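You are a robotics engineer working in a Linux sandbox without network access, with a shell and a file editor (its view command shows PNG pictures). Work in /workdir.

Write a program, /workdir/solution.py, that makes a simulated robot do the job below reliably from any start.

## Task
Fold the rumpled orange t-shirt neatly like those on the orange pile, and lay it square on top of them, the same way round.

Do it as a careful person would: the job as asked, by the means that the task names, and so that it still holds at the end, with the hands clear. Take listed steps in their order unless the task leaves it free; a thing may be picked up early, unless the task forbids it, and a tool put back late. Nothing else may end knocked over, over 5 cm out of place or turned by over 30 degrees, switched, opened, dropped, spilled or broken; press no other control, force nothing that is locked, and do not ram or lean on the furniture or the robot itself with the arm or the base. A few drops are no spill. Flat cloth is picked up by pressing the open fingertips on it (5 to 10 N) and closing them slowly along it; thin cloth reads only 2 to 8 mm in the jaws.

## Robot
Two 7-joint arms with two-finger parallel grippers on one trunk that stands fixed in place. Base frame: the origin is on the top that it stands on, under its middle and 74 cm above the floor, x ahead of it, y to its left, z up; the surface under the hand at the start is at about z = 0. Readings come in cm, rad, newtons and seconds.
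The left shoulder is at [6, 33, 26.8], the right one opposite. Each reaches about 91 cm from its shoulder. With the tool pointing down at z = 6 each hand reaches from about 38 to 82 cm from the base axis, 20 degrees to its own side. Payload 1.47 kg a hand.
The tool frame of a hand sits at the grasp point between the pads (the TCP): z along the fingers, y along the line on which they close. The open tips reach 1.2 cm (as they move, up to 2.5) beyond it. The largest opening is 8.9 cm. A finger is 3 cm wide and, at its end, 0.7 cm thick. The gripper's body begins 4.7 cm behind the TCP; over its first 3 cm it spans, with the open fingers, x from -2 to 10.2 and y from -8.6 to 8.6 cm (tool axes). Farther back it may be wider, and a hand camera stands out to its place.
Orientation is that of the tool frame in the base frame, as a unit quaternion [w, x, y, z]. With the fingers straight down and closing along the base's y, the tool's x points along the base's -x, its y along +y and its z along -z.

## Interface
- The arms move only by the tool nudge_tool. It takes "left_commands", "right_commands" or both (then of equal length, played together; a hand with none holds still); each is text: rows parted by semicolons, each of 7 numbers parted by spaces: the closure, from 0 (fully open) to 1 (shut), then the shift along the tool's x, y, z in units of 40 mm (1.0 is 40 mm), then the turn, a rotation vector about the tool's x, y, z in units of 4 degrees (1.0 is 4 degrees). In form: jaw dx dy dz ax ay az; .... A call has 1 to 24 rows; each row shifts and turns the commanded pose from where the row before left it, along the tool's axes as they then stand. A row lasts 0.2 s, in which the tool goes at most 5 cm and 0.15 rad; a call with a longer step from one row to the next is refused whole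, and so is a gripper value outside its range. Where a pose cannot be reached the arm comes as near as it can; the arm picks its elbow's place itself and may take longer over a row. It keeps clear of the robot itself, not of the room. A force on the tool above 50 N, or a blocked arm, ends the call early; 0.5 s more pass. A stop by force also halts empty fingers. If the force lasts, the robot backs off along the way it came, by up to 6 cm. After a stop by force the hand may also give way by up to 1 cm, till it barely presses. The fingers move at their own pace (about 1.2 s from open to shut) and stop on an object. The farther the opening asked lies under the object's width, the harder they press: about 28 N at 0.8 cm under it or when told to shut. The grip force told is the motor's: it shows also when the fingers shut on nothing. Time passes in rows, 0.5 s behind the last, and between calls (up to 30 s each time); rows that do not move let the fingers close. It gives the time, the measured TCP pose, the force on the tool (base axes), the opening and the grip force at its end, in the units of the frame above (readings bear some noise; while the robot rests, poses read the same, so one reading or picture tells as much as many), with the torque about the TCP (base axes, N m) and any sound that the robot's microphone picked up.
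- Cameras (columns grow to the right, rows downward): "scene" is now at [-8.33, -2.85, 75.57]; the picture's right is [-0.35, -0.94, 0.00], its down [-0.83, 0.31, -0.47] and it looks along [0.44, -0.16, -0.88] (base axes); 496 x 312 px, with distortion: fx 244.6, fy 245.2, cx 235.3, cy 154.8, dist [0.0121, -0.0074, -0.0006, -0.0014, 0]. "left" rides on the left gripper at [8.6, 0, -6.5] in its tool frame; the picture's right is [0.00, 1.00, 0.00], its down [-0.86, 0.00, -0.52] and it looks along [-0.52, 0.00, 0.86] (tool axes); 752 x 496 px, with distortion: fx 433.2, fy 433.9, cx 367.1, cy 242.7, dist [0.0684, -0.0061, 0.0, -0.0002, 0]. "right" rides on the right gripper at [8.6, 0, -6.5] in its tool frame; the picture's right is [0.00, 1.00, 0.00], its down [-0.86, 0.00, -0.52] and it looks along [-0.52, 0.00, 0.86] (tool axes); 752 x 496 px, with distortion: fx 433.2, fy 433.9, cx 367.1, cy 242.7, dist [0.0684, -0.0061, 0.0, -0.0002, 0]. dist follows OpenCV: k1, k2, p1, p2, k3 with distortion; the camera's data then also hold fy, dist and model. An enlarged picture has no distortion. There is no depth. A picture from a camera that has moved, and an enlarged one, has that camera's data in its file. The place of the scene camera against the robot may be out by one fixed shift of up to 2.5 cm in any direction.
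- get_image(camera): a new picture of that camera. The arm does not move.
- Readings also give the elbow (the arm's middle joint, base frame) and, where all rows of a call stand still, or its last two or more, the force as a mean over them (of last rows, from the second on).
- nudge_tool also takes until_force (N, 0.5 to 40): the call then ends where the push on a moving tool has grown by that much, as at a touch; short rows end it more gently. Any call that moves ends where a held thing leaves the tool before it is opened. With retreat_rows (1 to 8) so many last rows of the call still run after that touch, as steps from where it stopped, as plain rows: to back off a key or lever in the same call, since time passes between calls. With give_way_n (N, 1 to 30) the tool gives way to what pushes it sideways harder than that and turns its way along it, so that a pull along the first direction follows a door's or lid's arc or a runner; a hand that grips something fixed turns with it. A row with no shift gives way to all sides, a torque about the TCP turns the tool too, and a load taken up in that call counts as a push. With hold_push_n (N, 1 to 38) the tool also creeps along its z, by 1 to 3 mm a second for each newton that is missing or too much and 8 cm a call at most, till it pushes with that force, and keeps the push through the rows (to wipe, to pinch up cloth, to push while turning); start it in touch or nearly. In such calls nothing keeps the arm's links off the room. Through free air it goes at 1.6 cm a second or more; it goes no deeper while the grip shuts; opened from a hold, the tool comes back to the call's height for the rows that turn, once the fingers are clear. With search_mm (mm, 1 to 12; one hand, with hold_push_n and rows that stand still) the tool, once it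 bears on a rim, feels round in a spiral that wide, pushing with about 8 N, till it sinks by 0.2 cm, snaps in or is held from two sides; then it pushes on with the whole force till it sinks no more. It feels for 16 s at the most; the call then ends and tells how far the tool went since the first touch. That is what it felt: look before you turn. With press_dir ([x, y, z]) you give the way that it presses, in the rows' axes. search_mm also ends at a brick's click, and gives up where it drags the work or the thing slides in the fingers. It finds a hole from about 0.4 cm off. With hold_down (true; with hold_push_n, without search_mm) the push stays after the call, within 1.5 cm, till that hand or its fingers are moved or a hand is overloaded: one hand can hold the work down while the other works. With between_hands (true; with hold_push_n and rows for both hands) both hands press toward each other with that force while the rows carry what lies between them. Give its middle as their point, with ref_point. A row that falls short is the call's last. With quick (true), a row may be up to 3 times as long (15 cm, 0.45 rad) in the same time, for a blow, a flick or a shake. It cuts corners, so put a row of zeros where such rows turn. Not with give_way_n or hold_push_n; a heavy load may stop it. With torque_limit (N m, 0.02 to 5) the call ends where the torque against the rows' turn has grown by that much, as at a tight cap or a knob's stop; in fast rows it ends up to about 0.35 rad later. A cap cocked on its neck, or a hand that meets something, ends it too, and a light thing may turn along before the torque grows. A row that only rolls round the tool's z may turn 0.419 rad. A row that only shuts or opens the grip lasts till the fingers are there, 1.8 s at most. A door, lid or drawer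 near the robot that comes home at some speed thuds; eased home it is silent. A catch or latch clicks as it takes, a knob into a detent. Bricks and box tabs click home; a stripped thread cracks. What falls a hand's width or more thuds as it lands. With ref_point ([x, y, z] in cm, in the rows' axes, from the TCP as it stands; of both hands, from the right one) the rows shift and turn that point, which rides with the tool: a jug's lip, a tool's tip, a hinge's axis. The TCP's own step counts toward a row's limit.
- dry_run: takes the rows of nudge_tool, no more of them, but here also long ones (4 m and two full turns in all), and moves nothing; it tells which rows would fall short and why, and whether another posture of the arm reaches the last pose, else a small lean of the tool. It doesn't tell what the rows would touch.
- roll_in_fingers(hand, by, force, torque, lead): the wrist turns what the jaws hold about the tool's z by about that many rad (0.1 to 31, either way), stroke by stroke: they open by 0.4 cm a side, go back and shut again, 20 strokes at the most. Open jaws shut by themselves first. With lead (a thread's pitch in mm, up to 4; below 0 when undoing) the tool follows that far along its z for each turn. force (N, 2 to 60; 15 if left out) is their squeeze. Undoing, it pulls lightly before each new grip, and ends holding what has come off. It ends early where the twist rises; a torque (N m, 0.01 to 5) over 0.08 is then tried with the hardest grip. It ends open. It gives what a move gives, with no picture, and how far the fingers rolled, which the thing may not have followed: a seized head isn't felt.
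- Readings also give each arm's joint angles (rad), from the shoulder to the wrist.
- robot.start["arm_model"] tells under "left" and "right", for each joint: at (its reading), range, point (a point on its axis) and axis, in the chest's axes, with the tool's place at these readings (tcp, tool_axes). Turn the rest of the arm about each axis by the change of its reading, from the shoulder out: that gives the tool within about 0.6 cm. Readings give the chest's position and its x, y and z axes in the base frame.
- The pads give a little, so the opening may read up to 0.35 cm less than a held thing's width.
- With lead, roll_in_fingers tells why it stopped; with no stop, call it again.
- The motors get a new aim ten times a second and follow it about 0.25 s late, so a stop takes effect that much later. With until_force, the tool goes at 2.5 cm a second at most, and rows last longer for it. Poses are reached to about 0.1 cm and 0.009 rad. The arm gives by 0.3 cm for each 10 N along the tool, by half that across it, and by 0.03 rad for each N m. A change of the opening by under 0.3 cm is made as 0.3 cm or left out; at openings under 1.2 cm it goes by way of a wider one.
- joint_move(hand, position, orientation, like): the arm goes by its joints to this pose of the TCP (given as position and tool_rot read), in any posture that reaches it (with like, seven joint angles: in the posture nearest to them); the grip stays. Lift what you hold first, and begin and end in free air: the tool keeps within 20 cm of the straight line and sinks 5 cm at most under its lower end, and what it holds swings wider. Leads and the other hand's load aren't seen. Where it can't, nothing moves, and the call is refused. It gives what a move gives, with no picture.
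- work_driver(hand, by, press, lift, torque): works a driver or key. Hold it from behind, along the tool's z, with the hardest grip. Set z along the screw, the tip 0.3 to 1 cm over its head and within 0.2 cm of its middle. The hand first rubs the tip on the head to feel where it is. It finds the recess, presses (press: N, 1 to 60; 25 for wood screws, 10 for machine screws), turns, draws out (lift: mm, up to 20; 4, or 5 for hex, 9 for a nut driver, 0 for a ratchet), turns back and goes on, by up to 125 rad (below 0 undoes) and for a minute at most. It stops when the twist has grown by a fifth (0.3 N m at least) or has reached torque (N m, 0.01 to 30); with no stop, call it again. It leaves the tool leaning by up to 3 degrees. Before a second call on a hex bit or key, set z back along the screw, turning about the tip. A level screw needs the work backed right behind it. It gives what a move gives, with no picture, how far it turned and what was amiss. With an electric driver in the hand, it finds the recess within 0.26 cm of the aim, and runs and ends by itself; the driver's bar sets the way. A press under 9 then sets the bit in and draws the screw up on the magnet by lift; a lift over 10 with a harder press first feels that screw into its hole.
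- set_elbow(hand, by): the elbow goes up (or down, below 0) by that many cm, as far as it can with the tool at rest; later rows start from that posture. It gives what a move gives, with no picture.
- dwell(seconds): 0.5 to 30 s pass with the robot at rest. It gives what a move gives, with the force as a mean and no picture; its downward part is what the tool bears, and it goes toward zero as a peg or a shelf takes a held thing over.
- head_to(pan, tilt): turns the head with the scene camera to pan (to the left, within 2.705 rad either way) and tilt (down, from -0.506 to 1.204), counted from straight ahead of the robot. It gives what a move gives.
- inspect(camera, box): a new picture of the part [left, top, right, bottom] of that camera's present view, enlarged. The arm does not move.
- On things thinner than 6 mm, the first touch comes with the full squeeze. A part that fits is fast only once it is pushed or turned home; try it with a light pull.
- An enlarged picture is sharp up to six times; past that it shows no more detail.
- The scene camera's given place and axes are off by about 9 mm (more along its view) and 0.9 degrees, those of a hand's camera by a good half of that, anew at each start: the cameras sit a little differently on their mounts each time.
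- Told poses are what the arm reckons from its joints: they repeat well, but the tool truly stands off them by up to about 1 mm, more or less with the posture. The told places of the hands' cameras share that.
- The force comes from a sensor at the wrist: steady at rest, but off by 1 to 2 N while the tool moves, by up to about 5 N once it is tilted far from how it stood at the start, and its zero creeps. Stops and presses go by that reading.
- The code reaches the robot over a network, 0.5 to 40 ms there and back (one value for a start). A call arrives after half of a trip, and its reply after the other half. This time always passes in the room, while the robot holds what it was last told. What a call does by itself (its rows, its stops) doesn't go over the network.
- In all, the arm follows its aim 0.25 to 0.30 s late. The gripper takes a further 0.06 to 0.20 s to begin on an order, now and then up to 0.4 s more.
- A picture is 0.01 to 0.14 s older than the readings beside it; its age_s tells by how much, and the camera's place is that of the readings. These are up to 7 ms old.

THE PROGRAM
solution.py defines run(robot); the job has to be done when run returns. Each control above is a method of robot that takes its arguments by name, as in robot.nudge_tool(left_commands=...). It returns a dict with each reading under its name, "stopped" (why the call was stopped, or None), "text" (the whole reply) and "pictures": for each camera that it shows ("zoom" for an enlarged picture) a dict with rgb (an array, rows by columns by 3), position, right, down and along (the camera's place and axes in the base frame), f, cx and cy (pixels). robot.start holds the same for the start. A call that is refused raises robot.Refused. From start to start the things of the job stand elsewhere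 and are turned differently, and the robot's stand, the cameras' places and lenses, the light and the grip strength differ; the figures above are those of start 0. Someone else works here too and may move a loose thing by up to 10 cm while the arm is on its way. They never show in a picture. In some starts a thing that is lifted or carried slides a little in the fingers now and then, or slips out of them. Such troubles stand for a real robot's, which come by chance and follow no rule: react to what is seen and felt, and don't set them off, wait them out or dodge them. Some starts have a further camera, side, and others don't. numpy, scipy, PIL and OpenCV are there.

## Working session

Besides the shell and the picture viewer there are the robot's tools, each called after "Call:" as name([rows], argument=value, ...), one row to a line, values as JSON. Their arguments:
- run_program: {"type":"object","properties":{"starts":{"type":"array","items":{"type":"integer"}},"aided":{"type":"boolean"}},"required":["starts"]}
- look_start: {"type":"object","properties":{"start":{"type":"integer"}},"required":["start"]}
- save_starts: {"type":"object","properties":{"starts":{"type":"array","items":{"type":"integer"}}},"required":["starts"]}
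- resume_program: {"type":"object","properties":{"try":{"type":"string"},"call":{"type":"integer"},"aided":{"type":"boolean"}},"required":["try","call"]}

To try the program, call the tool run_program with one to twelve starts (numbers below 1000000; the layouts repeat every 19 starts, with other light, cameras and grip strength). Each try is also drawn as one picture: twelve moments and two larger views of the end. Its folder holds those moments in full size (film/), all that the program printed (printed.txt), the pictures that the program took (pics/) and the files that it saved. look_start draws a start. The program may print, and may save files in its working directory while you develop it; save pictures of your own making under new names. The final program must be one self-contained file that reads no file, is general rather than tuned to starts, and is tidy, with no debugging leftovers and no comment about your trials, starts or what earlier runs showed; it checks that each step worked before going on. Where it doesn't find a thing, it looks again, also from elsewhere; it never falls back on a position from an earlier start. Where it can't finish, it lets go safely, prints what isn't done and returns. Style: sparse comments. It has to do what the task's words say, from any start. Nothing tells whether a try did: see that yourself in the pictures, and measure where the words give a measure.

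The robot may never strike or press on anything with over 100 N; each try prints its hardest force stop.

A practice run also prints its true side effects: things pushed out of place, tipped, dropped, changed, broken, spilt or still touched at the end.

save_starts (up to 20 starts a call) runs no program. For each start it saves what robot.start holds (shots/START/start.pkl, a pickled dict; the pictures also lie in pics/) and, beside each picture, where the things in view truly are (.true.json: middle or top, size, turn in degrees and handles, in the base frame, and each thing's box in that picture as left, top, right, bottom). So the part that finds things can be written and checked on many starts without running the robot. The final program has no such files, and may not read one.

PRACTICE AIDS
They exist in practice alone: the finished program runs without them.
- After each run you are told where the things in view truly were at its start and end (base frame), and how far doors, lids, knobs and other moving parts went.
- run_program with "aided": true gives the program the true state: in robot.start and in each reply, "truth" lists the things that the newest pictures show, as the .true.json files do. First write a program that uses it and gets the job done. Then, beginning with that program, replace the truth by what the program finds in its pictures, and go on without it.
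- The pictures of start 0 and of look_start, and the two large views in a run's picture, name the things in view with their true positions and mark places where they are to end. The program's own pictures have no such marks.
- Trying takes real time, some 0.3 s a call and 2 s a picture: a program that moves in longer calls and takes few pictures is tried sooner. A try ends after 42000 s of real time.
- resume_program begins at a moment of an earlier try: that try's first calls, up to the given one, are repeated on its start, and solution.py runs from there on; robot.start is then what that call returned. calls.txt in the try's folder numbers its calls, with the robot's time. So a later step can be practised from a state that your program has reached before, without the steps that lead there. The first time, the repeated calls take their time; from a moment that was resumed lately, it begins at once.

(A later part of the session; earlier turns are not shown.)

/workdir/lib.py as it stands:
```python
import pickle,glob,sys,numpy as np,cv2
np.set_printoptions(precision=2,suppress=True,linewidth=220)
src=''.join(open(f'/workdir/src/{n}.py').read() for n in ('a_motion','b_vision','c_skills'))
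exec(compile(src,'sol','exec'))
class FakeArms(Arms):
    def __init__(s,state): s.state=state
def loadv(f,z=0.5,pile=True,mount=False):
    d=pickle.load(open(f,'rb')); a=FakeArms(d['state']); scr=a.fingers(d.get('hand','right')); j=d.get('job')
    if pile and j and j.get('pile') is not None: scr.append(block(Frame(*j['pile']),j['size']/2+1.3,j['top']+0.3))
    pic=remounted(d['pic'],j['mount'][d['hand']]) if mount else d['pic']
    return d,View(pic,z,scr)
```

```bash
cd /workdir; cat src/c_skills.py
```

```text
TIME_LIMIT = 700
BITE = 2.2
DEPTH = 31.5
SLEEVE_SPOT, HEM_SPOT = np.array([24.6, 31.7]), np.array([16.1, 1.7])
# With a side of the shirt in the hands: how far each is from the shirt's middle line, and how near to the robot it may come.
SIDE_REACH, NEAREST = {"left": 24.0, "right": 14.2}, {"left": 11.5, "right": 19.0}
PARK = {"left": pose([38, 34], 42, 170, (12, 0)), "right": pose([38, -38], 36, 180, (8, 0))}
SIDE_TURN = 0
OVERHEAD = pose([41, -15], 53, 180, (23, 0))


def camera_over(xy, height, yaw):
    """The pose from which the hand's camera looks straight down on a place."""
    return pose(xy + 4.2 * way(yaw), height - 11.7, yaw, -24 * way(yaw))


def beside(place, turn):
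    """A pose of the left hand, turned sideways, whose camera has the pile in full view."""
    above = np.maximum(place, [32, 22])
    return camera_over(above, 50, bearing("left", above) + turn)


def pull(height):
    """How much farther cloth is drawn along the table when its held edge is raised."""
    return height ** 2 / (height + 9)


def height_for(extra):
    return max((extra + np.sqrt(extra ** 2 + 36 * extra)) / 2, 1.2) if extra > 0 else 1.2


def spot(frame, uv, side):
    """A place on the shirt's side edge and the way out from it."""
    return frame(uv * [side, 1]), side * frame.side


def within_reach(left, right):
    """Whether the arms can be at these two places without crossing."""
    arms = [np.linspace(BASE[h], place, 30) for h, place in zip(HANDS, (left, right))]
    return (np.linalg.norm(arms[0][:, None] - arms[1], axis=2).min() > 17 and min(left[0], right[0]) > 11
            and all(15 < dist(arm[0], arm[-1]) < 78 for arm in arms))


def arc(start, end, high):
    """Poses that turn a held edge over like a page."""
    path = []
    for angle in np.linspace(0, np.pi, 9)[1:]:
        p = start + (end - start) * (1 - np.cos(angle)) / 2
        path.append(change(p, z=p[2] + max(high - start[2] / 2, 0) * np.sin(angle)))
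    return path


class Job:
    def __init__(self, robot):
        self.arms = Arms(robot)
        self.mount = {h: np.zeros(6) for h in HANDS}
        self.edge = self.pile = self.size = self.top = self.emblem = None
        self.tries = 0

    # Looking

    def travel(self, goals):
        """Moves free hands, rising first where they are low."""
        arms = self.arms
        arms.go({h: [change(arms[h], z=max(arms[h][2], 16)), g, g] for h, g in goals.items()}, 11)

    def park(self, **goals):
        self.travel(goals)
        for h in goals:
            self.arms.centre_elbow(h)

    def view(self, hand, z=0.5, behind_pile=True):
        arms = self.arms
        pic = remounted(arms.picture(hand), self.mount[hand])
        screens = arms.fingers(hand)
        if arms.holds(OTHER[hand]) and not arms.holds(hand):
            screens += arms.fingers(OTHER[hand]) + [arms.body(OTHER[hand])]
        if behind_pile:
            screens.append(block(self.pile, self.size / 2 + 1.3, self.top + 0.3))
        return View(pic, z, screens)

    def shirt(self, view):
        table = (np.abs(GRID[..., 1]) < 55) & (GRID[..., 0] > 0) & (GRID[..., 0] < self.edge + 1)
        blobs = [b & table for b in view.blobs() if area(b & table) > 60]
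        return Shape(max(blobs, key=area), view.seen & (GRID[..., 0] < self.edge - 0.3)) if blobs else None

    def look(self, z=0.5):
        """A view from above and the shirt in it. The right hand may keep its hold."""
        if self.arms.state["t"] > TIME_LIMIT:
            raise GiveUp("the time is up")
        places = [("left", [42, -10])] * self.arms.holds("right") + [("right", [41, -15]), ("right", [32, -34]), ("left", [38, 16])]
        for hand, xy in places:
            self.put_down(hand)
            self.park(**{h: change(OVERHEAD, xy=xy) if h == hand else PARK[h] for h in HANDS if not self.arms.holds(h)})
            view = self.view(hand, z)
            shape = self.shirt(view)
            if shape:
                return view, shape
        raise Lost("the shirt is not on the table")

    def survey(self):
        """Lines the hands' cameras up, and finds the table's far edge and the pile."""
        arms, shots = self.arms, []

        def shoot(**goals):
            self.travel(goals)
            arms.go({h: arms[h] for h in goals})
            shots.extend((h, arms.picture(h)) for h in goals)

        def level_view(index, z):
            hand, pic = shots[index]
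            return View(remounted(pic, self.mount[hand]), z)

        for shift in (0, -14, 14):
            self.park(left=pose([42, 25 + shift], 48, 180, (24, 0)), right=pose([44, -20 + shift], 50, 180, (30, 0)))
            view = self.view("left", 5, False)
            blob = view.folded_shirt()
            if blob is not None:
                mark = GRID[view.print_on(blob)].mean(0)
                break
        else:
            raise Setback("the pile is not in view")
        shoot(**arms.at)
        shoot(left=beside(mark, 255), right=pose([38, -24], 46, 265, (5, 0)))
        shoot(left=beside(mark, 95), right=pose([38, -36], 46, 95, (5, 0)))
        shoot(left=pose([40, 10], 46, 95, (5, 0)))
        shoot(left=camera_over(mark + [16, 3], 50, 175), right=OVERHEAD)
        self.mount = mounting_errors(shots)
        self.top = level_of([level_view(i, 0).pic for i in (2, 7)], mark)
        if not self.top:
            raise Setback("the pictures of the pile disagree")
        edges = [e for e in (level_view(i, 0).table_edge() for i in (0, 1, 7, 8)) if e]
        if not edges:
            raise Setback("the table's edge is not in view")
        self.edge = float(np.median(edges))
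        for view in (level_view(i, self.top - 0.6) for i in (4, 2)):
            blob = view.folded_shirt()
            if blob is not None:
                frame, self.size, _ = rectangle(blob)
                self.pile = collar_first(view, blob, frame, self.size)
                self.emblem = self.pile.local(GRID[view.print_on(blob)])
                return
        raise Setback("the pile is not in view")

    def top_shirt(self, z):
        """The frame and the patch of the shirt on top of the pile, found by its print."""
        for turn in (95, 255):
            self.travel({"left": beside(self.pile.origin, turn), "right": change(OVERHEAD, xy=[42, -28])})
            view = self.view("left", z, False)
            for blob in view.blobs():
                frame, match = locate(view.print_on(blob), self.emblem, self.pile.angle)
                self.note("print", self.pile.local(frame.origin), wrap(frame.angle - self.pile.angle), match)
                if match > 0.55:
                    return frame, blob
        return None, None

    def room(self):
        """The y at which the pile begins."""
        return block(self.pile, self.size / 2 + 0.7, 0)[:, 1].min()

    # Gripping

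    def grip(self, hand, edge, outward, wish, lean=(0, 0), bite=BITE, gap=4.4, slope=0):
        """Open and shut pose for pinching an edge, at a yaw near `wish`; the jaws turn to stay level where the hand has to lean."""
        lean = in_reach(hand, pose(edge - outward * bite / 2, 0, 0, lean - outward * slope))[4:6]

        def closing(yaw):
            return way(yaw + 90) * np.copysign(1, way(yaw + 90) @ outward)

        def cost(yaw):
            tilt = closing(yaw) @ lean
            return abs(wrap(heading(closing(yaw)) - heading(outward))) + 0.3 * max(abs(yaw - wish) - 45, 0) + 6 * max(-slope - 4 - tilt, tilt - 3, 0)

        yaw = min(bearing(hand, edge) + np.arange(42, 319, 2), key=cost)
        half = gap / 2 * (closing(yaw) @ outward)
        middle = edge + outward * (half - bite)
        middle[0] = min(middle[0], self.edge - 1.2 - gap / 2 * abs(closing(yaw)[0]))
        wide = pose(middle, 0, yaw, lean, gap)
        return wide, change(wide, xy=middle - closing(yaw) * half, gap=0)

    def pinch(self, grips, thick=0.0, clear=6.0):
        """Presses the open fingertips on the cloth and closes them along it."""
        arms = self.arms
        wide = {h: g[0] for h, g in grips.items()}
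        stopped = arms.go({h: [change(arms[h], z=max(arms[h][2], clear + 4)), change(p, z=clear + 6), change(p, z=clear), resting(p, thick + 2.5), resting(p, thick + 2.5)]
                           for h, p in wide.items()}, 9)
        if stopped or any(dist(arms[h], p) > 1.5 for h, p in wide.items()):
            raise Missed(stopped or "a hand fell short of the cloth")
        rest = {h: arms.force(h)[2] for h in grips}
        height = {h: thick + 0.05 for h in grips}
        arms.go({h: [resting(p, height[h] + up) for up in (1.0, 0.3, 0, 0)] for h, p in wide.items()})
        for _ in range(6):
            push = {h: arms.force(h)[2] - rest[h] for h in grips}
            light = [h for h in grips if push[h] < 2.5 and height[h] > -0.05]
            for h in grips:
                height[h] = max(height[h] + np.clip((push[h] - 7) / 25, -0.28, 0.6), -0.1)
            if not light:
                break
            arms.go({h: [resting(p, height[h])] * 2 for h, p in wide.items()})
        arms.go({h: [resting(a + (b - a) * part, height[h]) for part in (0, 0.35, 0.7, 1, 1)] for h, (a, b) in grips.items()})
        if not all(arms.holds(h) for h in grips):
            self.release({h: np.zeros(2) for h in grips})
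            raise Missed("a pinch took no cloth")

    def carry(self, goals, step=6.5):
        """Moves hands that hold the shirt."""
        holding = [h for h in HANDS if self.arms.holds(h)]
        stopped = self.arms.go(goals, step)
        if stopped or not all(self.arms.holds(h) for h in holding):
            raise Setback(stopped or "the shirt slipped from a hand")

    def sweep(self, *stations, step=6.5):
        self.carry({h: [station[h] for station in stations] for h in HANDS}, step)

    def release(self, away, lower=False):
        """Opens each hand and draws it off the cloth in the given direction."""
        paths = {}
        for h, direction in away.items():
            here = change(self.arms[h], z=min(self.arms[h][2], 1.5)) if lower else self.arms[h]
            p = change(here, gap=3.6)
            paths[h] = [here] * lower + [p] + [change(p, xy=p[:2] + out * direction, z=p[2] + up) for out, up in ((1.5, 0.6), (2.5, 3), (2.5, 8))]
        self.arms.go(paths)

    def put_down(self, *hands):
        """Sets down what these hands hold."""
        away = {h: 0.4 * way(90 * SIGN[h]) for h in hands if self.arms.holds(h)}
        if away:
            self.release(away, lower=True)

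    # Spreading

    def take_corner(self, corners, tips):
        """Takes the shirt with the right hand, by a flat hem corner or else by something that sticks out."""
        options = [(c, {}, {}) for c in corners] + [(t, {"bite": 3.0, "gap": 5.4}, {"thick": 0.7, "clear": 10}) for t in tips]
        options = [o for o in options if 15 < dist(o[0][0], BASE["right"]) < 74 and o[0][0][0] > 9]
        if not options:
            raise GiveUp("no part of the shirt can be reached")
        (end, outward), size, depth = options[self.tries % len(options)]
        self.put_down("right")
        self.park(left=PARK["left"], right=pose([38, -26], 28, 180))
        lean = (min(3 * (end[0] - 18), 0), 0)
        self.pinch({"right": self.grip("right", end, outward, bearing("right", end) + 160, lean, **size)}, **depth)

    def hoist(self, hand):
        """Lets the shirt hang from one hand, clear of the pile. Returns the place under it."""
        arms, other, room = self.arms, OTHER[hand], self.room()
        place = np.array([min(self.edge - 9, 50), min(room - 9, 6)])
        yaw = bearing(hand, place) + np.clip(arms[hand][3] - bearing(hand, arms[hand]), 130, 230)
        high = pose(place, 54, yaw, (10, 0), 0)
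        lifted = change(arms[hand], z=max(arms[hand][2], 50 if arms[hand][1] > room - 2 else 25))
        self.carry({hand: [lifted, high, high, high], other: [change(arms[other], z=max(arms[other][2], 20), gap=SPAN), PARK[other]]}, 7.5)
        arms.centre_elbow(other)
        return place

    def bring_back(self):
        """Lays what the left hand holds on the free part of the table."""
        self.hoist("left")
        self.carry({"left": pose([26, -22], 4, 150, (0, 0), 0)})
        self.put_down("left")

    def take_off_pile(self):
        self.travel({"right": PARK["right"]})
        grip = self.grip("left", self.pile([0, -2]), self.pile.side, bearing("left", self.pile.origin) + 180, bite=2.7, gap=5.4)
        self.pinch({"left": grip}, thick=self.top + 2, clear=self.top + 9)
        self.bring_back()

    def lay_by_lowest(self):
        """Hangs the shirt from the right hand, takes what hung lowest with the left, and lays it out between them."""
        start, end = self.hoist("right"), np.array([25, min(self.room() - 52, -39)])
        back = unit(start - end)
        low, watch = pose(end, 17, heading(back) + 90, (0, 0), 0), pose(start + [1, 0] - 7 * back, 38, 180, (18, 0))
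        self.carry({"right": [(self.arms["right"] + low) / 2, low, low], "left": [PARK["left"], (PARK["left"] + watch) / 2, watch]}, 6)
        shape = self.shirt(self.view("left"))
        tip, outward = shape.tip(back) if shape else (end, back)
        if dist(tip, end) < 20:
            self.put_down("right")
            raise Missed("the shirt did not unfold")
        self.pinch({"left": self.grip("left", tip, outward, heading(back) + 90)}, thick=0.1)
        self.lay_out(min(dist(tip, end) + 4, 46))

    def lay_out(self, length):
        """Hangs the shirt between the hands and draws it over the far edge onto the table; the left hand then lets go."""
        arms, edge, room = self.arms, self.edge, self.room()

        def line(x, z, lean, y=min(room - 26.5, -12.5)):
            return {h: pose([x, y + SIGN[h] * length / 2], z, 165 + 5 * SIGN[h], (lean, 0), 0) for h in HANDS}

        self.sweep({h: change(arms[h], z=max(arms[h][2], 14)) for h in HANDS}, line(edge - 12, 44, 15), line(edge + 1, 46, 20), line(edge + 1, 46, 20))
        end = line(23, height_for(23 + DEPTH - min(edge - 3.5, 46)), 0, min(room - 17.5, -11))
        self.sweep(line(edge + 3, 5, 22), line(edge - 8, 4, 15), line(edge - 15, 12, 10), end, end, {**end, "left": line(23, 10, 0)["left"]})
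        self.put_down("left")

    def lay_by_side(self, sleeve, corner):
        """Lays the shirt by a sleeve and the hem corner below it; with no `corner`, the right hand has that already.

        Returns the x of its middle line at each hand, if it is face down and still in the hands."""
        arms, edge = self.arms, self.edge
        spots = {"left": sleeve, "right": corner} if corner else {"left": sleeve}
        wish = heading(sleeve[0] - (corner[0] if corner else arms["right"][:2]))
        self.put_down(*spots)
        self.pinch({h: self.grip(h, *s, wish) for h, s in spots.items()})
        ahead, width = SIDE_REACH["left"] - SIDE_REACH["right"], SLEEVE_SPOT[1] - HEM_SPOT[1]
        y = np.clip(self.room() - 1.5 - NECK[1], -40, -28) + HEM_SPOT[1]

        def hands(left, right):
            return {h: pose([x, y + width * (h == "left")], z, 90, (lean, 0), 0) for h, (x, z, lean) in zip(HANDS, (left, right))}

        def drawn_to(middle):
            xs = {h: max(middle[h] - SIDE_REACH[h], NEAREST[h]) for h in HANDS}
            return hands(*[(xs[h], height_for(xs[h] - middle[h] + SIDE_REACH[h]), -18 * (h == "left")) for h in HANDS])

        hang = hands((edge + 1, 43 + ahead, 20), (edge + 1, 43, 20))
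        self.sweep({h: change(arms[h], z=max(arms[h][2], 14)) for h in HANDS}, hands((edge - 14, 40 + ahead, 15), (edge - 10, 40, 15)), hang, hang)
        x = max(edge - 27, 23)
        middle = x + SIDE_REACH["left"] - pull(12)
        self.sweep(hands((edge + 3, 5 + ahead, 20), (edge + 3, 5, 20)), hands((edge - 3 - ahead, 5, 15), (edge - 5, 3, 15)),
                   hands((x, 12, 20), (middle - SIDE_REACH["right"] + pull(4), 4, 5)))
        if self.view("left", 1.0).shows_print([middle, y - HEM_SPOT[1] + CHEST[1]]):
            self.sweep(drawn_to(dict.fromkeys(HANDS, min(edge - SLEEVE[0] - 4, 35))))
            self.put_down(*HANDS)
            return None
        middle = {"left": np.clip(edge - 27.5, 25, 35), "right": np.clip(edge - 27.5, 29, 35)}
        self.sweep(drawn_to(middle))
        return middle

    def held_spot(self, frame, side):
        """Where on the shirt the right hand has hold, as a flat sleeve tells it; u counts toward that sleeve."""
        hand = self.arms["right"]
        return frame.local(hand[:2] + pull(hand[2]) * unit(hand[:2] - frame(SLEEVE * [side, 1]))) * [side, 1]

    def side_hold(self, view, shape, sleeves):
        """A flat sleeve and the hem corner below it, if possible on the side that turns the shirt face down."""
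        face_up = any(view.shows_print(frame(CHEST)) for frame in sleeves.values())
        for side, frame in sorted(sleeves.items(), key=lambda s: s[0], reverse=face_up):
            sleeve, corner = spot(frame, SLEEVE_SPOT, side), shape.hem_corner(frame, side)
            corner = corner and spot(corner, HEM_SPOT, side)
            if self.arms.holds("right") and dist(self.held_spot(frame, side), HEM_SPOT) < 10 and within_reach(sleeve[0], self.arms["right"][:2]):
                return sleeve, None
            if corner and within_reach(sleeve[0], corner[0]):
                return sleeve, corner

    def other_sleeve(self, sleeves):
        """The flat sleeve, if the right hand has the other."""
        for side, frame in sleeves.items() if self.arms.holds("right") else ():
            sleeve = spot(frame, SLEEVE_SPOT, side)
            if dist(self.held_spot(frame, side), SLEEVE_SPOT * [-1, 1]) < 14 and within_reach(sleeve[0], self.arms["right"][:2]):
                return sleeve

    def spread(self):
        """Lays the shirt out by ever better corners, till it lies face down with its near side in the hands."""
        arms, by_sleeves = self.arms, False
        if arms.holds("left") and not arms.holds("right"):
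            self.bring_back()
        if arms.holds("left"):
            self.release({"left": np.zeros(2)})
        if arms.holds("right") and not self.tries:
            self.lay_by_lowest()
        while True:
            view, shape = self.look()
            sleeves = shape.sleeves()
            hold, sleeve = self.side_hold(view, shape, sleeves), self.other_sleeve(sleeves)
            by_sleeves = sleeve and not by_sleeves
            self.note("seen", list(sleeves), *[self.held_spot(f, s) for s, f in sleeves.items()], "side" if hold else "sleeves" if by_sleeves else "corner")
            if hold:
                middle = self.lay_by_side(*hold)
                if middle:
                    return middle
            elif by_sleeves:
                self.pinch({"left": self.grip("left", *sleeve, 140)})
                self.lay_out(44.5)
            else:
                hem = shape.hem()
                corners = [(hem, 1), (hem, -1)] + [(shape.hem_corner(frame, side), side) for side, frame in sleeves.items()]
                tips = sorted(shape.tips(), key=lambda t: -t[0][0] * arms.holds("right"))
                self.take_corner([spot(frame, HEM_SPOT, side) for frame, side in corners if frame], tips)
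                self.lay_by_lowest()
            self.tries = 0

    # Folding

    def fold_near_side(self):
        arms, middle = self.arms, self.spread()
        crease = self.size[0] / 2 + 0.3
        paths = {}
        for h in HANDS:
            flap = SIDE_REACH[h] - crease
            paths[h] = arc(arms[h], change(arms[h], xy=[middle[h] - crease + flap, arms[h][1]], z=1.3, lean=(-25, 0)), 0.7 * flap)
        self.carry(paths, 4.6)
        self.release({h: way(0) for h in HANDS})

    def fold_far_side(self):
        arms, half = self.arms, self.size[0] / 2
        view, shape = self.look()
        frame, miss = shape.find(SIDE_PART, HEM, 1, Frame(shape.tip(way(-45))[0] - [HEM[0], 0], 90), 0.4)
        near = np.array([shape.extent(frame, v=v)[0] for v in (5, 32)])
        collar = [shape.extent(frame, u=u)[1] for u in (-NECK[0], NECK[0])]
        self.note("near fold", frame.origin, frame.angle, miss, near, collar, area(view.print_on(shape.cloth)))
        if miss > 0.35 or np.abs(near + half).max() > 2.7 or min(collar) < NECK[1] - 2 or area(view.print_on(shape.cloth)) > 8:
            raise Setback("the first side is not folded square")
        width = 2 * half + np.clip(-0.6 * (near[1] + half), -0.8, 0.8)
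        crease = [frame([side + width + 0.3, at]) for side, at in zip(near, (5, 32))]
        outward = -across(unit(crease[1] - crease[0]))
        fit, miss = shape.find(SLEEVE_PART, SLEEVE, 1, frame, 0.4)
        self.pinch({"left": self.grip("left", *spot(fit if miss < 0.35 else frame, SLEEVE_SPOT, 1), 90),
                    "right": self.grip("right", *spot(frame, HEM_SPOT, 1), 90)})
        shift = min(35.5, self.edge - 13.5) - crease[0][0] + width / 2
        shift *= shift > 1.5
        paths = {}
        for h in HANDS:
            flap = (arms[h][:2] - crease[0]) @ outward
            start = change(arms[h], xy=arms[h][:2] + shift * outward, z=1.0)
            paths[h] = [start] * 2 + arc(start, change(start, xy=start[:2] - 2 * flap * outward, z=1.7, lean=25 * outward), 0.7 * flap)
        self.carry(paths, 4.6)
        self.release({h: -outward for h in HANDS})

    def folded(self, z):
        """The folded shirt, the frame at its right-hand end, its size, and how well it fills that."""
        shape = self.look(z)[1]
        frame, size, fill = rectangle(shape.cloth)
        if abs(frame.up[1]) < 0.7:
            frame, size = Frame(frame.origin, frame.angle + 90), size[::-1]
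        frame = Frame(frame.origin, frame.angle + 180 * (frame.up[1] < 0))
        self.note("folded", frame.origin, frame.angle, size, fill)
        return shape, Frame(frame([0, -size[1] / 2]), frame.angle), size, fill

    def end_corners(self, shape, frame, hands):
        """For the near and the far hand, the (u, v) of the folded shirt's right-hand end next to a corner."""
        return {h: np.array([u, shape.extent(frame, u=u)[0]]) for h, u in zip(hands, shape.extent(frame, v=4) + [1.9, -1.9])}

    def fold_hem(self):
        arms = self.arms
        shape, frame, (width, length), fill = self.folded(0.9)
        if abs(width - self.size[0] - 0.5) > 3 or abs(length - NECK[1] - 1) > 3.5 or fill < 0.8:
            raise Setback("the sides are not folded square")
        apart = {h: -SIGN[h] * 12 * frame.side for h in HANDS}
        ends = self.end_corners(shape, frame, HANDS[::-1])
        grips = {h: self.grip(h, frame(ends[h]), -frame.up, 180, apart[h]) for h in HANDS}
        yaws = {h: frame.angle + 90 for h in HANDS}
        if abs(grips["left"][0][3] - yaws["left"]) > 35:
            grips["left"] = self.grip("left", frame(ends["left"] + [1.9, 1.7]), frame.side, 90, -24 * frame.up, slope=10)
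            yaws["left"] = grips["left"][0][3] - SIDE_TURN
        self.pinch(grips, thick=0.25)
        crease = length - self.size[1] - 0.9
        paths = {}
        for h in HANDS:
            u, v = frame.local(arms[h][:2])
            end = change(arms[h], xy=frame([u, 2 * crease - v]), z=2.6, yaw=yaws[h], lean=apart[h] - 25 * frame.up)
            paths[h] = arc(arms[h], end, 0.7 * (crease - v))
        self.carry(paths, 4.6)
        self.release({h: frame.up for h in HANDS})

    def stack(self):
        """Takes the folded shirt by its fold, and lays it on the pile with the other face up."""
        self.pile = self.top_shirt(self.top - 0.6)[0] or self.pile
        shape, frame, (width, length), fill = self.folded(1.2)
        if np.abs(np.subtract((width, length), self.size) - 0.5).max() > 3 or fill < 0.78:
            raise Setback("the shirt is not folded square")
        pile, bite, ends = self.pile, 2.8, self.end_corners(shape, frame, HANDS)
        self.pinch({h: self.grip(h, frame(uv), -frame.up, 180, -1.6 * uv[0] * frame.side, bite, 5.5, 20) for h, uv in ends.items()}, thick=0.1)
        turn = wrap(pile.angle + 180 - frame.angle)

        def held(place, z, lean):
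            """Both hands across a frame whose v runs toward the pile's far end."""
            return {h: pose(place([u, 0]), z, place.angle + 90, -1.6 * u * place.side - lean * place.up, 0) for h, (u, _) in ends.items()}

        def over(v, z, lean):
            return held(Frame(pile([0, -v]), frame.angle + turn), self.top + z, lean)

        half = self.size[1] / 2
        start = over(-half - 0.5, length + 1, 15)
        midway = Frame((frame([0, 14]) + pile([0, half])) / 2 + [5, 0], frame.angle + turn / 2)
        self.sweep(held(Frame(frame([0, 9]), frame.angle), 14, -5), held(Frame(frame([0, 15]), frame.angle), length + 6, 0),
                   held(midway, self.top + length + 2, 5), start, start, start)
        end = (length - np.mean([v for _, v in ends.values()])) / 2 - bite + 1.4
        self.sweep(over(-half, length - 4, 15), over(-2, 11, 20), over(end - 3, 4, 28), over(end, 1.5, 30), step=4)
        self.release({h: -pile.up for h in HANDS})

    def check_pile(self):
        frame, blob = self.top_shirt(self.top + 1.6)
        if not frame:
            raise Lost("the shirt's front does not show on the pile")
        jutting = np.percentile(np.abs(self.pile.local(GRID[blob])), 99.8, axis=0) - self.size / 2
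        self.note("on pile", jutting, rectangle(blob)[1:])
        if dist(frame.origin, self.pile([0, 1.5])) > 3.8 or abs(wrap(frame.angle - self.pile.angle)) > 12 or jutting.max() > 2.8:
            raise Lost("the shirt does not lie square on the pile")

    def let_go(self):
        """Opens both hands where they are and clears them away."""
        self.release({h: np.zeros(2) for h in HANDS}, lower=all(self.arms[h][2] < 19 for h in HANDS))
        self.park(**PARK)

    def note(self, *a): pass


def run(robot):
    job = Job(robot)
    steps = [job.survey, job.take_off_pile, job.fold_near_side, job.fold_far_side, job.fold_hem, job.stack, job.check_pile]
    step, setbacks = 0, []
    try:
        while step < len(steps):
            try:
                steps[step]()
                step, job.tries = max(step + 1, 2), 0
            except (Setback, robot.Refused) as setback:
                job.note("SETBACK", setback)
                setbacks.append(type(setback))
                job.tries = job.tries + 1 if isinstance(setback, Missed) else 0
                if len(setbacks) > (25 if step else 2) or setbacks.count(Lost) > 3:
                    raise GiveUp(setback)
                if isinstance(setback, Lost):
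                    step = 1
                elif step == 1 or step > 2 and not 0 < job.tries < 3:
                    step = 2
    except GiveUp as reason:
        print("The shirt is not %s: %s." % ("laid square on the pile" if step > 4 else "folded and not on the pile", reason))
        job.let_go()
    job.park(**PARK)
```

```bash
cd /workdir; cat src/dev.py; cat sim/go.py; ls sim tmp | head -120
```

```text
# ---- development only
import pickle, time, traceback
np.set_printoptions(precision=1, suppress=True, linewidth=250)
T0 = time.time(); LIMIT = 8000; _log = open("log.txt", "w"); _run = run
class TimeUp(Exception): pass
def log(*a): print(*[round(float(x), 2) if isinstance(x, (float, np.floating)) else np.array(x) if isinstance(x, list) else x for x in a], file=_log, flush=True)

class Spy:
    def __init__(s, robot):
        s.r = robot; s.start = robot.start; s.Refused = robot.Refused; s.last = dict(robot.start); s.n = 0; s.stage = ""; s.job = None; s.shirt = None; s.cam = None
        pics = s.start["pictures"]
        if "scene" in pics and "side" not in pics:
            s.cam = ("scene", None); s.call("head_to", pan=-0.1, tilt=1.1)
        for c in ("scene", "side"):
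            if c in pics and pics[c]["position"][0] > 300 and pics[c]["position"][1] < 250 and not s.cam:
                uv = project(pics[c], np.array([[x, y, z] for x in (10, 62) for y in (-48, 45) for z in (-12, 58)], float))
                s.cam = (c, [int(v) for v in (*uv.min(0), *uv.max(0))])
    def call(s, name, **k):
        if time.time() - T0 > LIMIT and s.stage != "end": raise TimeUp()
        try: out = getattr(s.r, name)(**k)
        except s.Refused as e: log("   REFUSED", name, str(e)[:300]); raise
        s.n += 1; s.last.update(out)
        s.shirt = next((t for t in out.get("truth") or [] if t["name"] == "orange t-shirt"), s.shirt)
        if name in ("nudge_tool", "joint_move", "set_elbow"):
            o = s.last; rows = max([v.count(";") + 1 for v in k.values() if isinstance(v, str)], default=0)
            log(f"   #{s.n} {name[:5]}{rows} t={o['t']:.1f} r={time.time() - T0:.0f}", *[f"{h[0]}{np.array(o[h + '_position'])} F{np.array(o[h + '_wrist_force'])} w{o[h + '_gripper_width']} q{np.array(o[h + '_joint angles'])}" for h in HANDS],
                (o["stopped"] or "")[:110], *[l[:200] for l in o["text"].split("\n") if "short" in l or "sound" in l or "thud" in l])
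            if name == "nudge_tool" and s.stage not in ("survey", "") and min(o[h + "_gripper_width"] for h in HANDS) < 4: s.shot()
        if name == "get_image" and k["camera"] in HANDS:
            j = s.job; o = s.last
            pickle.dump({"pic": out["pictures"][k["camera"]], "truth": out.get("truth"), "state": {a: v for a, v in o.items() if a not in ("pictures", "truth")}, "hand": k["camera"],
                         "job": j and {a: v if a != "pile" or v is None else (v.origin, v.angle) for a, v in vars(j).items() if a != "arms"}}, open(f"v{s.n:03d}_{s.stage}.pkl", "wb"))
        return out
    def shot(s):
        if not s.cam: return
        n = s.n
        out = s.call("inspect", camera=s.cam[0], box=s.cam[1]) if s.cam[1] else s.call("get_image", camera=s.cam[0])
        cv2.imwrite(f"s{n:03d}_{s.stage}.jpg", out["pictures"]["zoom" if s.cam[1] else s.cam[0]]["rgb"][:, :, ::-1])
    def __getattr__(s, name): return lambda **k: s.call(name, **k)

def run(robot):
    spy = Spy(robot)
    Job.note = lambda self, *a: log("NOTE", *a)
    def hook(name):
        f = getattr(Job, name)
        def g(self, *a, **k):
            spy.job = self; before, spy.stage = spy.stage, name; r = "FAIL"
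            try: r = f(self, *a, **k); return r
            finally:
                t = spy.shirt
                log(f"{name} ->", r if isinstance(r, (str, bool, float, np.bool_)) else "", f"t={spy.last['t']:.0f}", *([f"hem {t['own_corners'][:2]} sleeves {t['own_corners'][2:]} neck {t['neck']} open {t['lies_open']} top {t['top_z']}"] if t and "own_corners" in t else []))
                spy.stage = before
        setattr(Job, name, g)
    for name in STAGES: hook(name)
    try: _run(spy)
    except TimeUp: log("TIME UP")
    except Exception: log(traceback.format_exc()); print(traceback.format_exc()[-600:])
    spy.stage = "end"
    try:
        j = spy.job
        if not any(j.arms.holds(h) for h in HANDS):
            j.travel({"left": beside(j.pile.origin, 95), "right": change(OVERHEAD, xy=[42, -26])}); j.arms.picture("right"); j.arms.picture("left")
            log("TRUTH", spy.last.get("truth"))
    except Exception: log(traceback.format_exc())
STAGES = "survey take_corner take_off_pile bring_back lay_by_lowest lay_out lay_by_side fold_near_side fold_far_side fold_hem stack check_pile let_go".split()
"""usage: go.py start [key=value ...]; runs the sources on the mock, with a film in tmp/f<start>.png"""
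import sys,time,types,mock,pk,numpy as np,cv2,pickle
np.set_printoptions(precision=1,suppress=True,linewidth=220)
def relax(s):
    import os
    for a,b in (('NECK[1] - 2 or','NECK[1] - 6 or'),('- NECK[1] - 1) > 3.5','- NECK[1] - 1) > 7'),('shape.cloth)) > 8','shape.cloth)) > 20'),('half).max() > 2.7','half).max() > 3.7'),('miss > 0.35 or','miss > 0.5 or')): s=s.replace(a,b)
    for kv in os.environ.get('SUB','').split(';'):
        if kv: a,b=kv.split('=>'); assert a in s; s=s.replace(a,b)
    return s
def load():
    S=types.ModuleType('S'); src=''.join(open(f'/workdir/src/{n}.py').read() for n in ('a_motion','b_vision','c_skills')); src=relax(src); open('/workdir/tmp/all.py','w').write(src)
    exec(compile(src,'/workdir/tmp/all.py','exec'),S.__dict__); return S
TOP=((34,0,125),(34,0,0),(1,0,0),760)
import os; TAG=os.environ.get('TAG','a')
NAMES=['H','H','S','S','N']
def held(m,h):
    G=m.grip[h]
    if not G: return '-'
    uv=mock.C.UV[G['i']]; c=uv.mean(0)
    return '(%.0f,%.0f%s%s w%.2f)'%(*c,' spread' if np.ptp(uv,axis=0).max()>8 else '',{2:' F',1:' B',3:''}[int(2*(mock.C.SIDE[G['i']]>=0).any()+(mock.C.SIDE[G['i']]<=0).any())],G['w'])
def hook(S,m,quiet=False,after=('take_corner','bring_back','lay_out','lay_by_side','fold_near_side','fold_far_side','fold_hem','stack')):
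    fmt=lambda a:[np.round(x,2) if isinstance(x,(float,np.floating,list)) else x for x in a]
    S.Job.note=lambda self,*a: print('  t=%.0f'%m.t,*fmt(a))
    def wrap(n,snap):
        f=getattr(S.Job,n)
        def g(self,*a,**k):
            try: r=f(self,*a,**k); return r
            except Exception: r='FAIL'; raise
            finally:
                if not quiet: print('t=%.0f'%m.t,n,*fmt([r] if isinstance(r,(bool,float,str,np.bool_)) else []),held(m,'left'),held(m,'right'),'x%d'%mock.C.crossings(),flush=True)
                if snap: m.snap(TOP,n); film(m,f'/workdir/tmp/f{m.id}.png')
        setattr(S.Job,n,g)
    for n in after: wrap(n,True)
    wrap('pinch',False)
def film(m,out,cols=6,k=0.5): pk.grid([cv2.resize(i,None,fx=k,fy=k,interpolation=cv2.INTER_AREA) for i in m.film],cols,out)
if __name__=='__main__':
    s=int(sys.argv[1]); kw={k:eval(v) for k,v in (a.split('=') for a in sys.argv[2:])}
    S=load(); S.mounting_errors=lambda shots:{h:np.zeros(6) for h in S.HANDS}; m=mock.Mock(s,err=0,**kw); hook(S,m); t=time.time()
    try: S.run(m)
    finally:
        m.snap(TOP,'end'); film(m,f'/workdir/tmp/f{s}.png'); print('RESULT',s,m.score(),'t=%.0f awake=%.0f real=%.0f'%(m.t,m.awake,time.time()-t))
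sim:
cloth.py
draw.py
go.py
godev.py
heaps
jit.py
k1.py
kmock.py
mock.py
t1.py
t2.py
x1.py
x2.py
x3.py

tmp:
a.txt
a1_pre.pkl
a1_shut.pkl
a2_pre.pkl
a2_shut.pkl
all.png
all.py
all_left.png
all_right.png
dev
f0.png
f14.png
f17.png
f4.png
f6.png
f7.png
g0.txt
g1.pkl
g7.txt
h.py
h1.pkl
h1_pre.pkl
h2.pkl
h2_pre.pkl
j6.py
l1_l.pkl
l1_r.pkl
l2_held_left.pkl
l2_held_right.pkl
l2_l.pkl
l2_r.pkl
log.txt
m.png
m0.png
m13.png
m2.png
m9.png
mounts009.pkl
o0.txt
o14.txt
o6.txt
o7.txt
pl.py
shapes
src_v1
src_v2
src_v3
t.py
v1.py
v2.py
w1.py
w2.py
w3.py
w4.py
w5.py
w6.py
w7.py
```

```bash
cd /workdir; cat tmp/w5.py; cat tmp/w3.py; cat ov.py; cat lg.py
```

```text
from w3 import *
from multiprocessing import Pool
def one(f):
    try: d,v,sh=real(f)
    except Exception as e: return None
    t=next((t for t in d['truth'] or [] if t['name']=='orange t-shirt'),None)
    if not t: return None
    C=np.array(t['own_corners']); a=FakeArms(d['state'])
    held=[h for h in HANDS if a.width(h)<2]
    T,out=sh.tip(way(0))
    ds=[dist(T,c) for c in C]; k=int(np.argmin(ds)); name='%-10s'%f.split('runs/')[1].replace('_start','/').split('_')[0][1:]
    if held:
        P=a.tool(held[0])[0]; dd=np.linalg.norm(C-P,axis=1); hk='%s:%s%.0f'%(held[0][0],'HHSS'[int(np.argmin(dd))],dd.min())
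        short=np.array([CUFF+(ARMPIT-CUFF)*0.55,CUFF,SLEEVE,SHOULDER]); M=np.array([-1,1])
        F,m=sh.find(SLEEVE_PART,SLEEVE,-15,30); F2,m2=sh.find(short,SLEEVE,-15,30); F3,m3=sh.find(short[::-1]*M,SLEEVE*M,15,-30)
        return name+' %-6s T%s %s%.0f dy%3.0f| full %.2f %3.0f short %.2f %3.0f mirror %.2f %3.0f hem %.2f'%(hk,T.round().astype(int),'HHSS'[k],ds[k],T[1]-P[1],m,F.angle,m2,F2.angle,m3,F3.angle,sh.find(HEM_PART,HEM,50,180)[1])
    F,m=sh.find(SLEEVE_PART,SLEEVE,0,90); G,m2=sh.find(CORNER_PART,HEM,-60,90); H,m3=sh.find(SIDE_PART,HEM,-60,90)
    return name+' free len %.0f sleeve %.2f %3.0f e%.0f corner %.2f %3.0f e%.0f side %.2f apart %.1f print %.0f'%(np.ptp(sh.points[:,1]),m,F.angle,min(dist(F(SLEEVE),c) for c in C[2:]),m2,G.angle,min(dist(G(HEM),c) for c in C[:2]),m3,dist(F(SLEEVE_SPOT),G(HEM_SPOT)),area(v.print_on(sh.cloth)))
if __name__=='__main__':
    fs=[f for r in sys.argv[1:] for f in sorted(glob.glob(f'/workdir/runs/{r}/v*_fold_*_side.pkl'))]
    with Pool(2) as p: L=[l for l in p.map(one,fs) if l]
    print('\n'.join(sorted(L,key=lambda l:('free' in l,l))))
import sys; sys.path.insert(0,'/workdir'); sys.path.insert(0,'/workdir/tmp')
from lib import *
def real(f,z=0.5):
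    d,v=loadv(f,z,mount=True); E=d['job']['edge']; a=FakeArms(d['state']); o=OTHER[d['hand']]
    if a.width(o)<2:
        v=View(v.pic,z,a.fingers(d['hand'])+a.fingers(o)+[a.body(o),block(Frame(*d['job']['pile']),d['job']['size']/2+1.3,d['job']['top']+0.3)])
    table=(np.abs(GRID[...,1])<55)&(GRID[...,0]>0)&(GRID[...,0]<E+1)
    b=[b&table for b in v.blobs() if area(b&table)>60]
    return d,v,Shape(max(b,key=area),v.seen&(GRID[...,0]<E-0.3))
if __name__=='__main__':
    for f in sorted(glob.glob(f'/workdir/runs/{sys.argv[1]}_*/v*_fold_far_side.pkl')):
        d,v,sh=real(f); t=next(t for t in d['truth'] if t['name']=='orange t-shirt'); C=np.array(t['own_corners'])[:,:2]
        fr,m=sh.find(SIDE_PART,HEM,1,Frame(sh.tip(way(-45))[0]-[HEM[0],0],90),0.4)
        sl,m2=sh.find(SLEEVE_PART,SLEEVE,1,fr,0.4)
        try: ex=[sh.extent(fr,v=a) for a in (3,15,32)]+[sh.extent(fr,u=a) for a in (-5,0,5)]
        except Exception as e: ex=e
        S=sh.sleeves()
        print(f.split('start')[-1][:-18].ljust(8),'%.2f'%m,fr.origin.round(1),round(fr.angle),'sl %.2f'%m2,fr.local(sl(SLEEVE)).round(1),round(sl.angle),np.round(ex,1).tolist() if type(ex) is list else ex,'A%.0f'%area(sh.cloth),'pr%.0f'%area(v.print_on(sh.cloth)),{s:bool(sh.hem_corner(F,s)) for s,F in S.items()})
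"""ov.py run_prefix cols scale start[:from[:to]] ... : ortho views of all non-survey pictures"""
import sys,glob,pickle,cv2,numpy as np,pk,lib
r,cols,k=sys.argv[1],int(sys.argv[2]),float(sys.argv[3]); ims=[]
for a in sys.argv[4:]:
    p=a.split(':'); lo=int(p[1]) if len(p)>1 else 23; hi=int(p[2]) if len(p)>2 else 9999
    for f in sorted(glob.glob(f'/workdir/runs/{r}_start{p[0]}/v*.pkl')):
        n=int(f.split('/v')[-1][:3])
        if 'survey' in f or not lo<=n<=hi or 'lowest' in f or ('lay_by_side' in f and len(p)<4): continue
        d=pickle.load(open(f,'rb')); j=d['job']; pic=lib.remounted(d['pic'],j['mount'][d['hand']])
        onpile=d['hand']=='left' and ('stack' in f or 'end' in f or 'check' in f)
        if 'end' in f and not onpile or ('stack' in f and onpile and len(p)<4): continue
        if onpile:
            o=j['pile'][0]; x0,x1,y0,y1=o[0]-20,o[0]+20,o[1]-24.4,o[1]+24.4; kk=k*54/40; z=7.5
        else: x0,x1,y0,y1=10,64,-48,18; kk=k; z=0.6
        im=pk.ortho(pic,x0,x1,y0,y1,kk,z); px=lambda p:(int((y1-p[1])*kk),int((x1-p[0])*kk))
        for x in range(-20,80,10):
            for y in range(-70,60,10): cv2.drawMarker(im,px((x,y)),(255,255,255),cv2.MARKER_CROSS,4,1)
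        t=next((t for t in d.get('truth') or [] if t['name']=='orange t-shirt'),None)
        if t:
            for q,c in zip(t['own_corners']+[t['neck']],[(255,0,0),(255,0,0),(0,255,0),(0,255,0),(255,255,0)]): cv2.circle(im,px(q),3,c,1)
        if onpile:
            F=lib.Frame(*j['pile']); cv2.polylines(im,[np.array([px(F(j['size']/2*s)) for s in [(1,1),(1,-1),(-1,-1),(-1,1)]])],True,(255,0,255),1)
        cv2.putText(im,f.split('start')[-1][:-4],(4,14),0,0.5,(0,255,255),1); ims.append(im)
pk.grid(ims,cols)
import sys,re
# lg.py run start from to
r,a,b=sys.argv[1],int(sys.argv[2]),int(sys.argv[3]); on=a<=1
for l in open(f'/workdir/runs/{r}/log.txt'):
    m=re.match(r'   #(\d+) ',l)
    if m:
        on=a<=int(m.group(1))<=b
        l=re.sub(r' q\[[^\]]*\]','',l) if len(sys.argv)<5 else l
        l=re.sub(r'\[\s+','[',re.sub(r'\s+',' ',l)).replace('the force on the tool changed by as much as was asked','FORCE').replace('stopped in row','stop').replace('nudge','n')
        l=re.sub(r'; the com.*','',l); l=re.sub(r'(\d)\. ',r'\1 ',l); l=re.sub(r'(\d)\.\]',r'\1]',l); l=re.sub(r' r=\d+','',l)
        if on: print(l[:230])
    elif on: print(l[:60].split(' hem')[0].rstrip())
```

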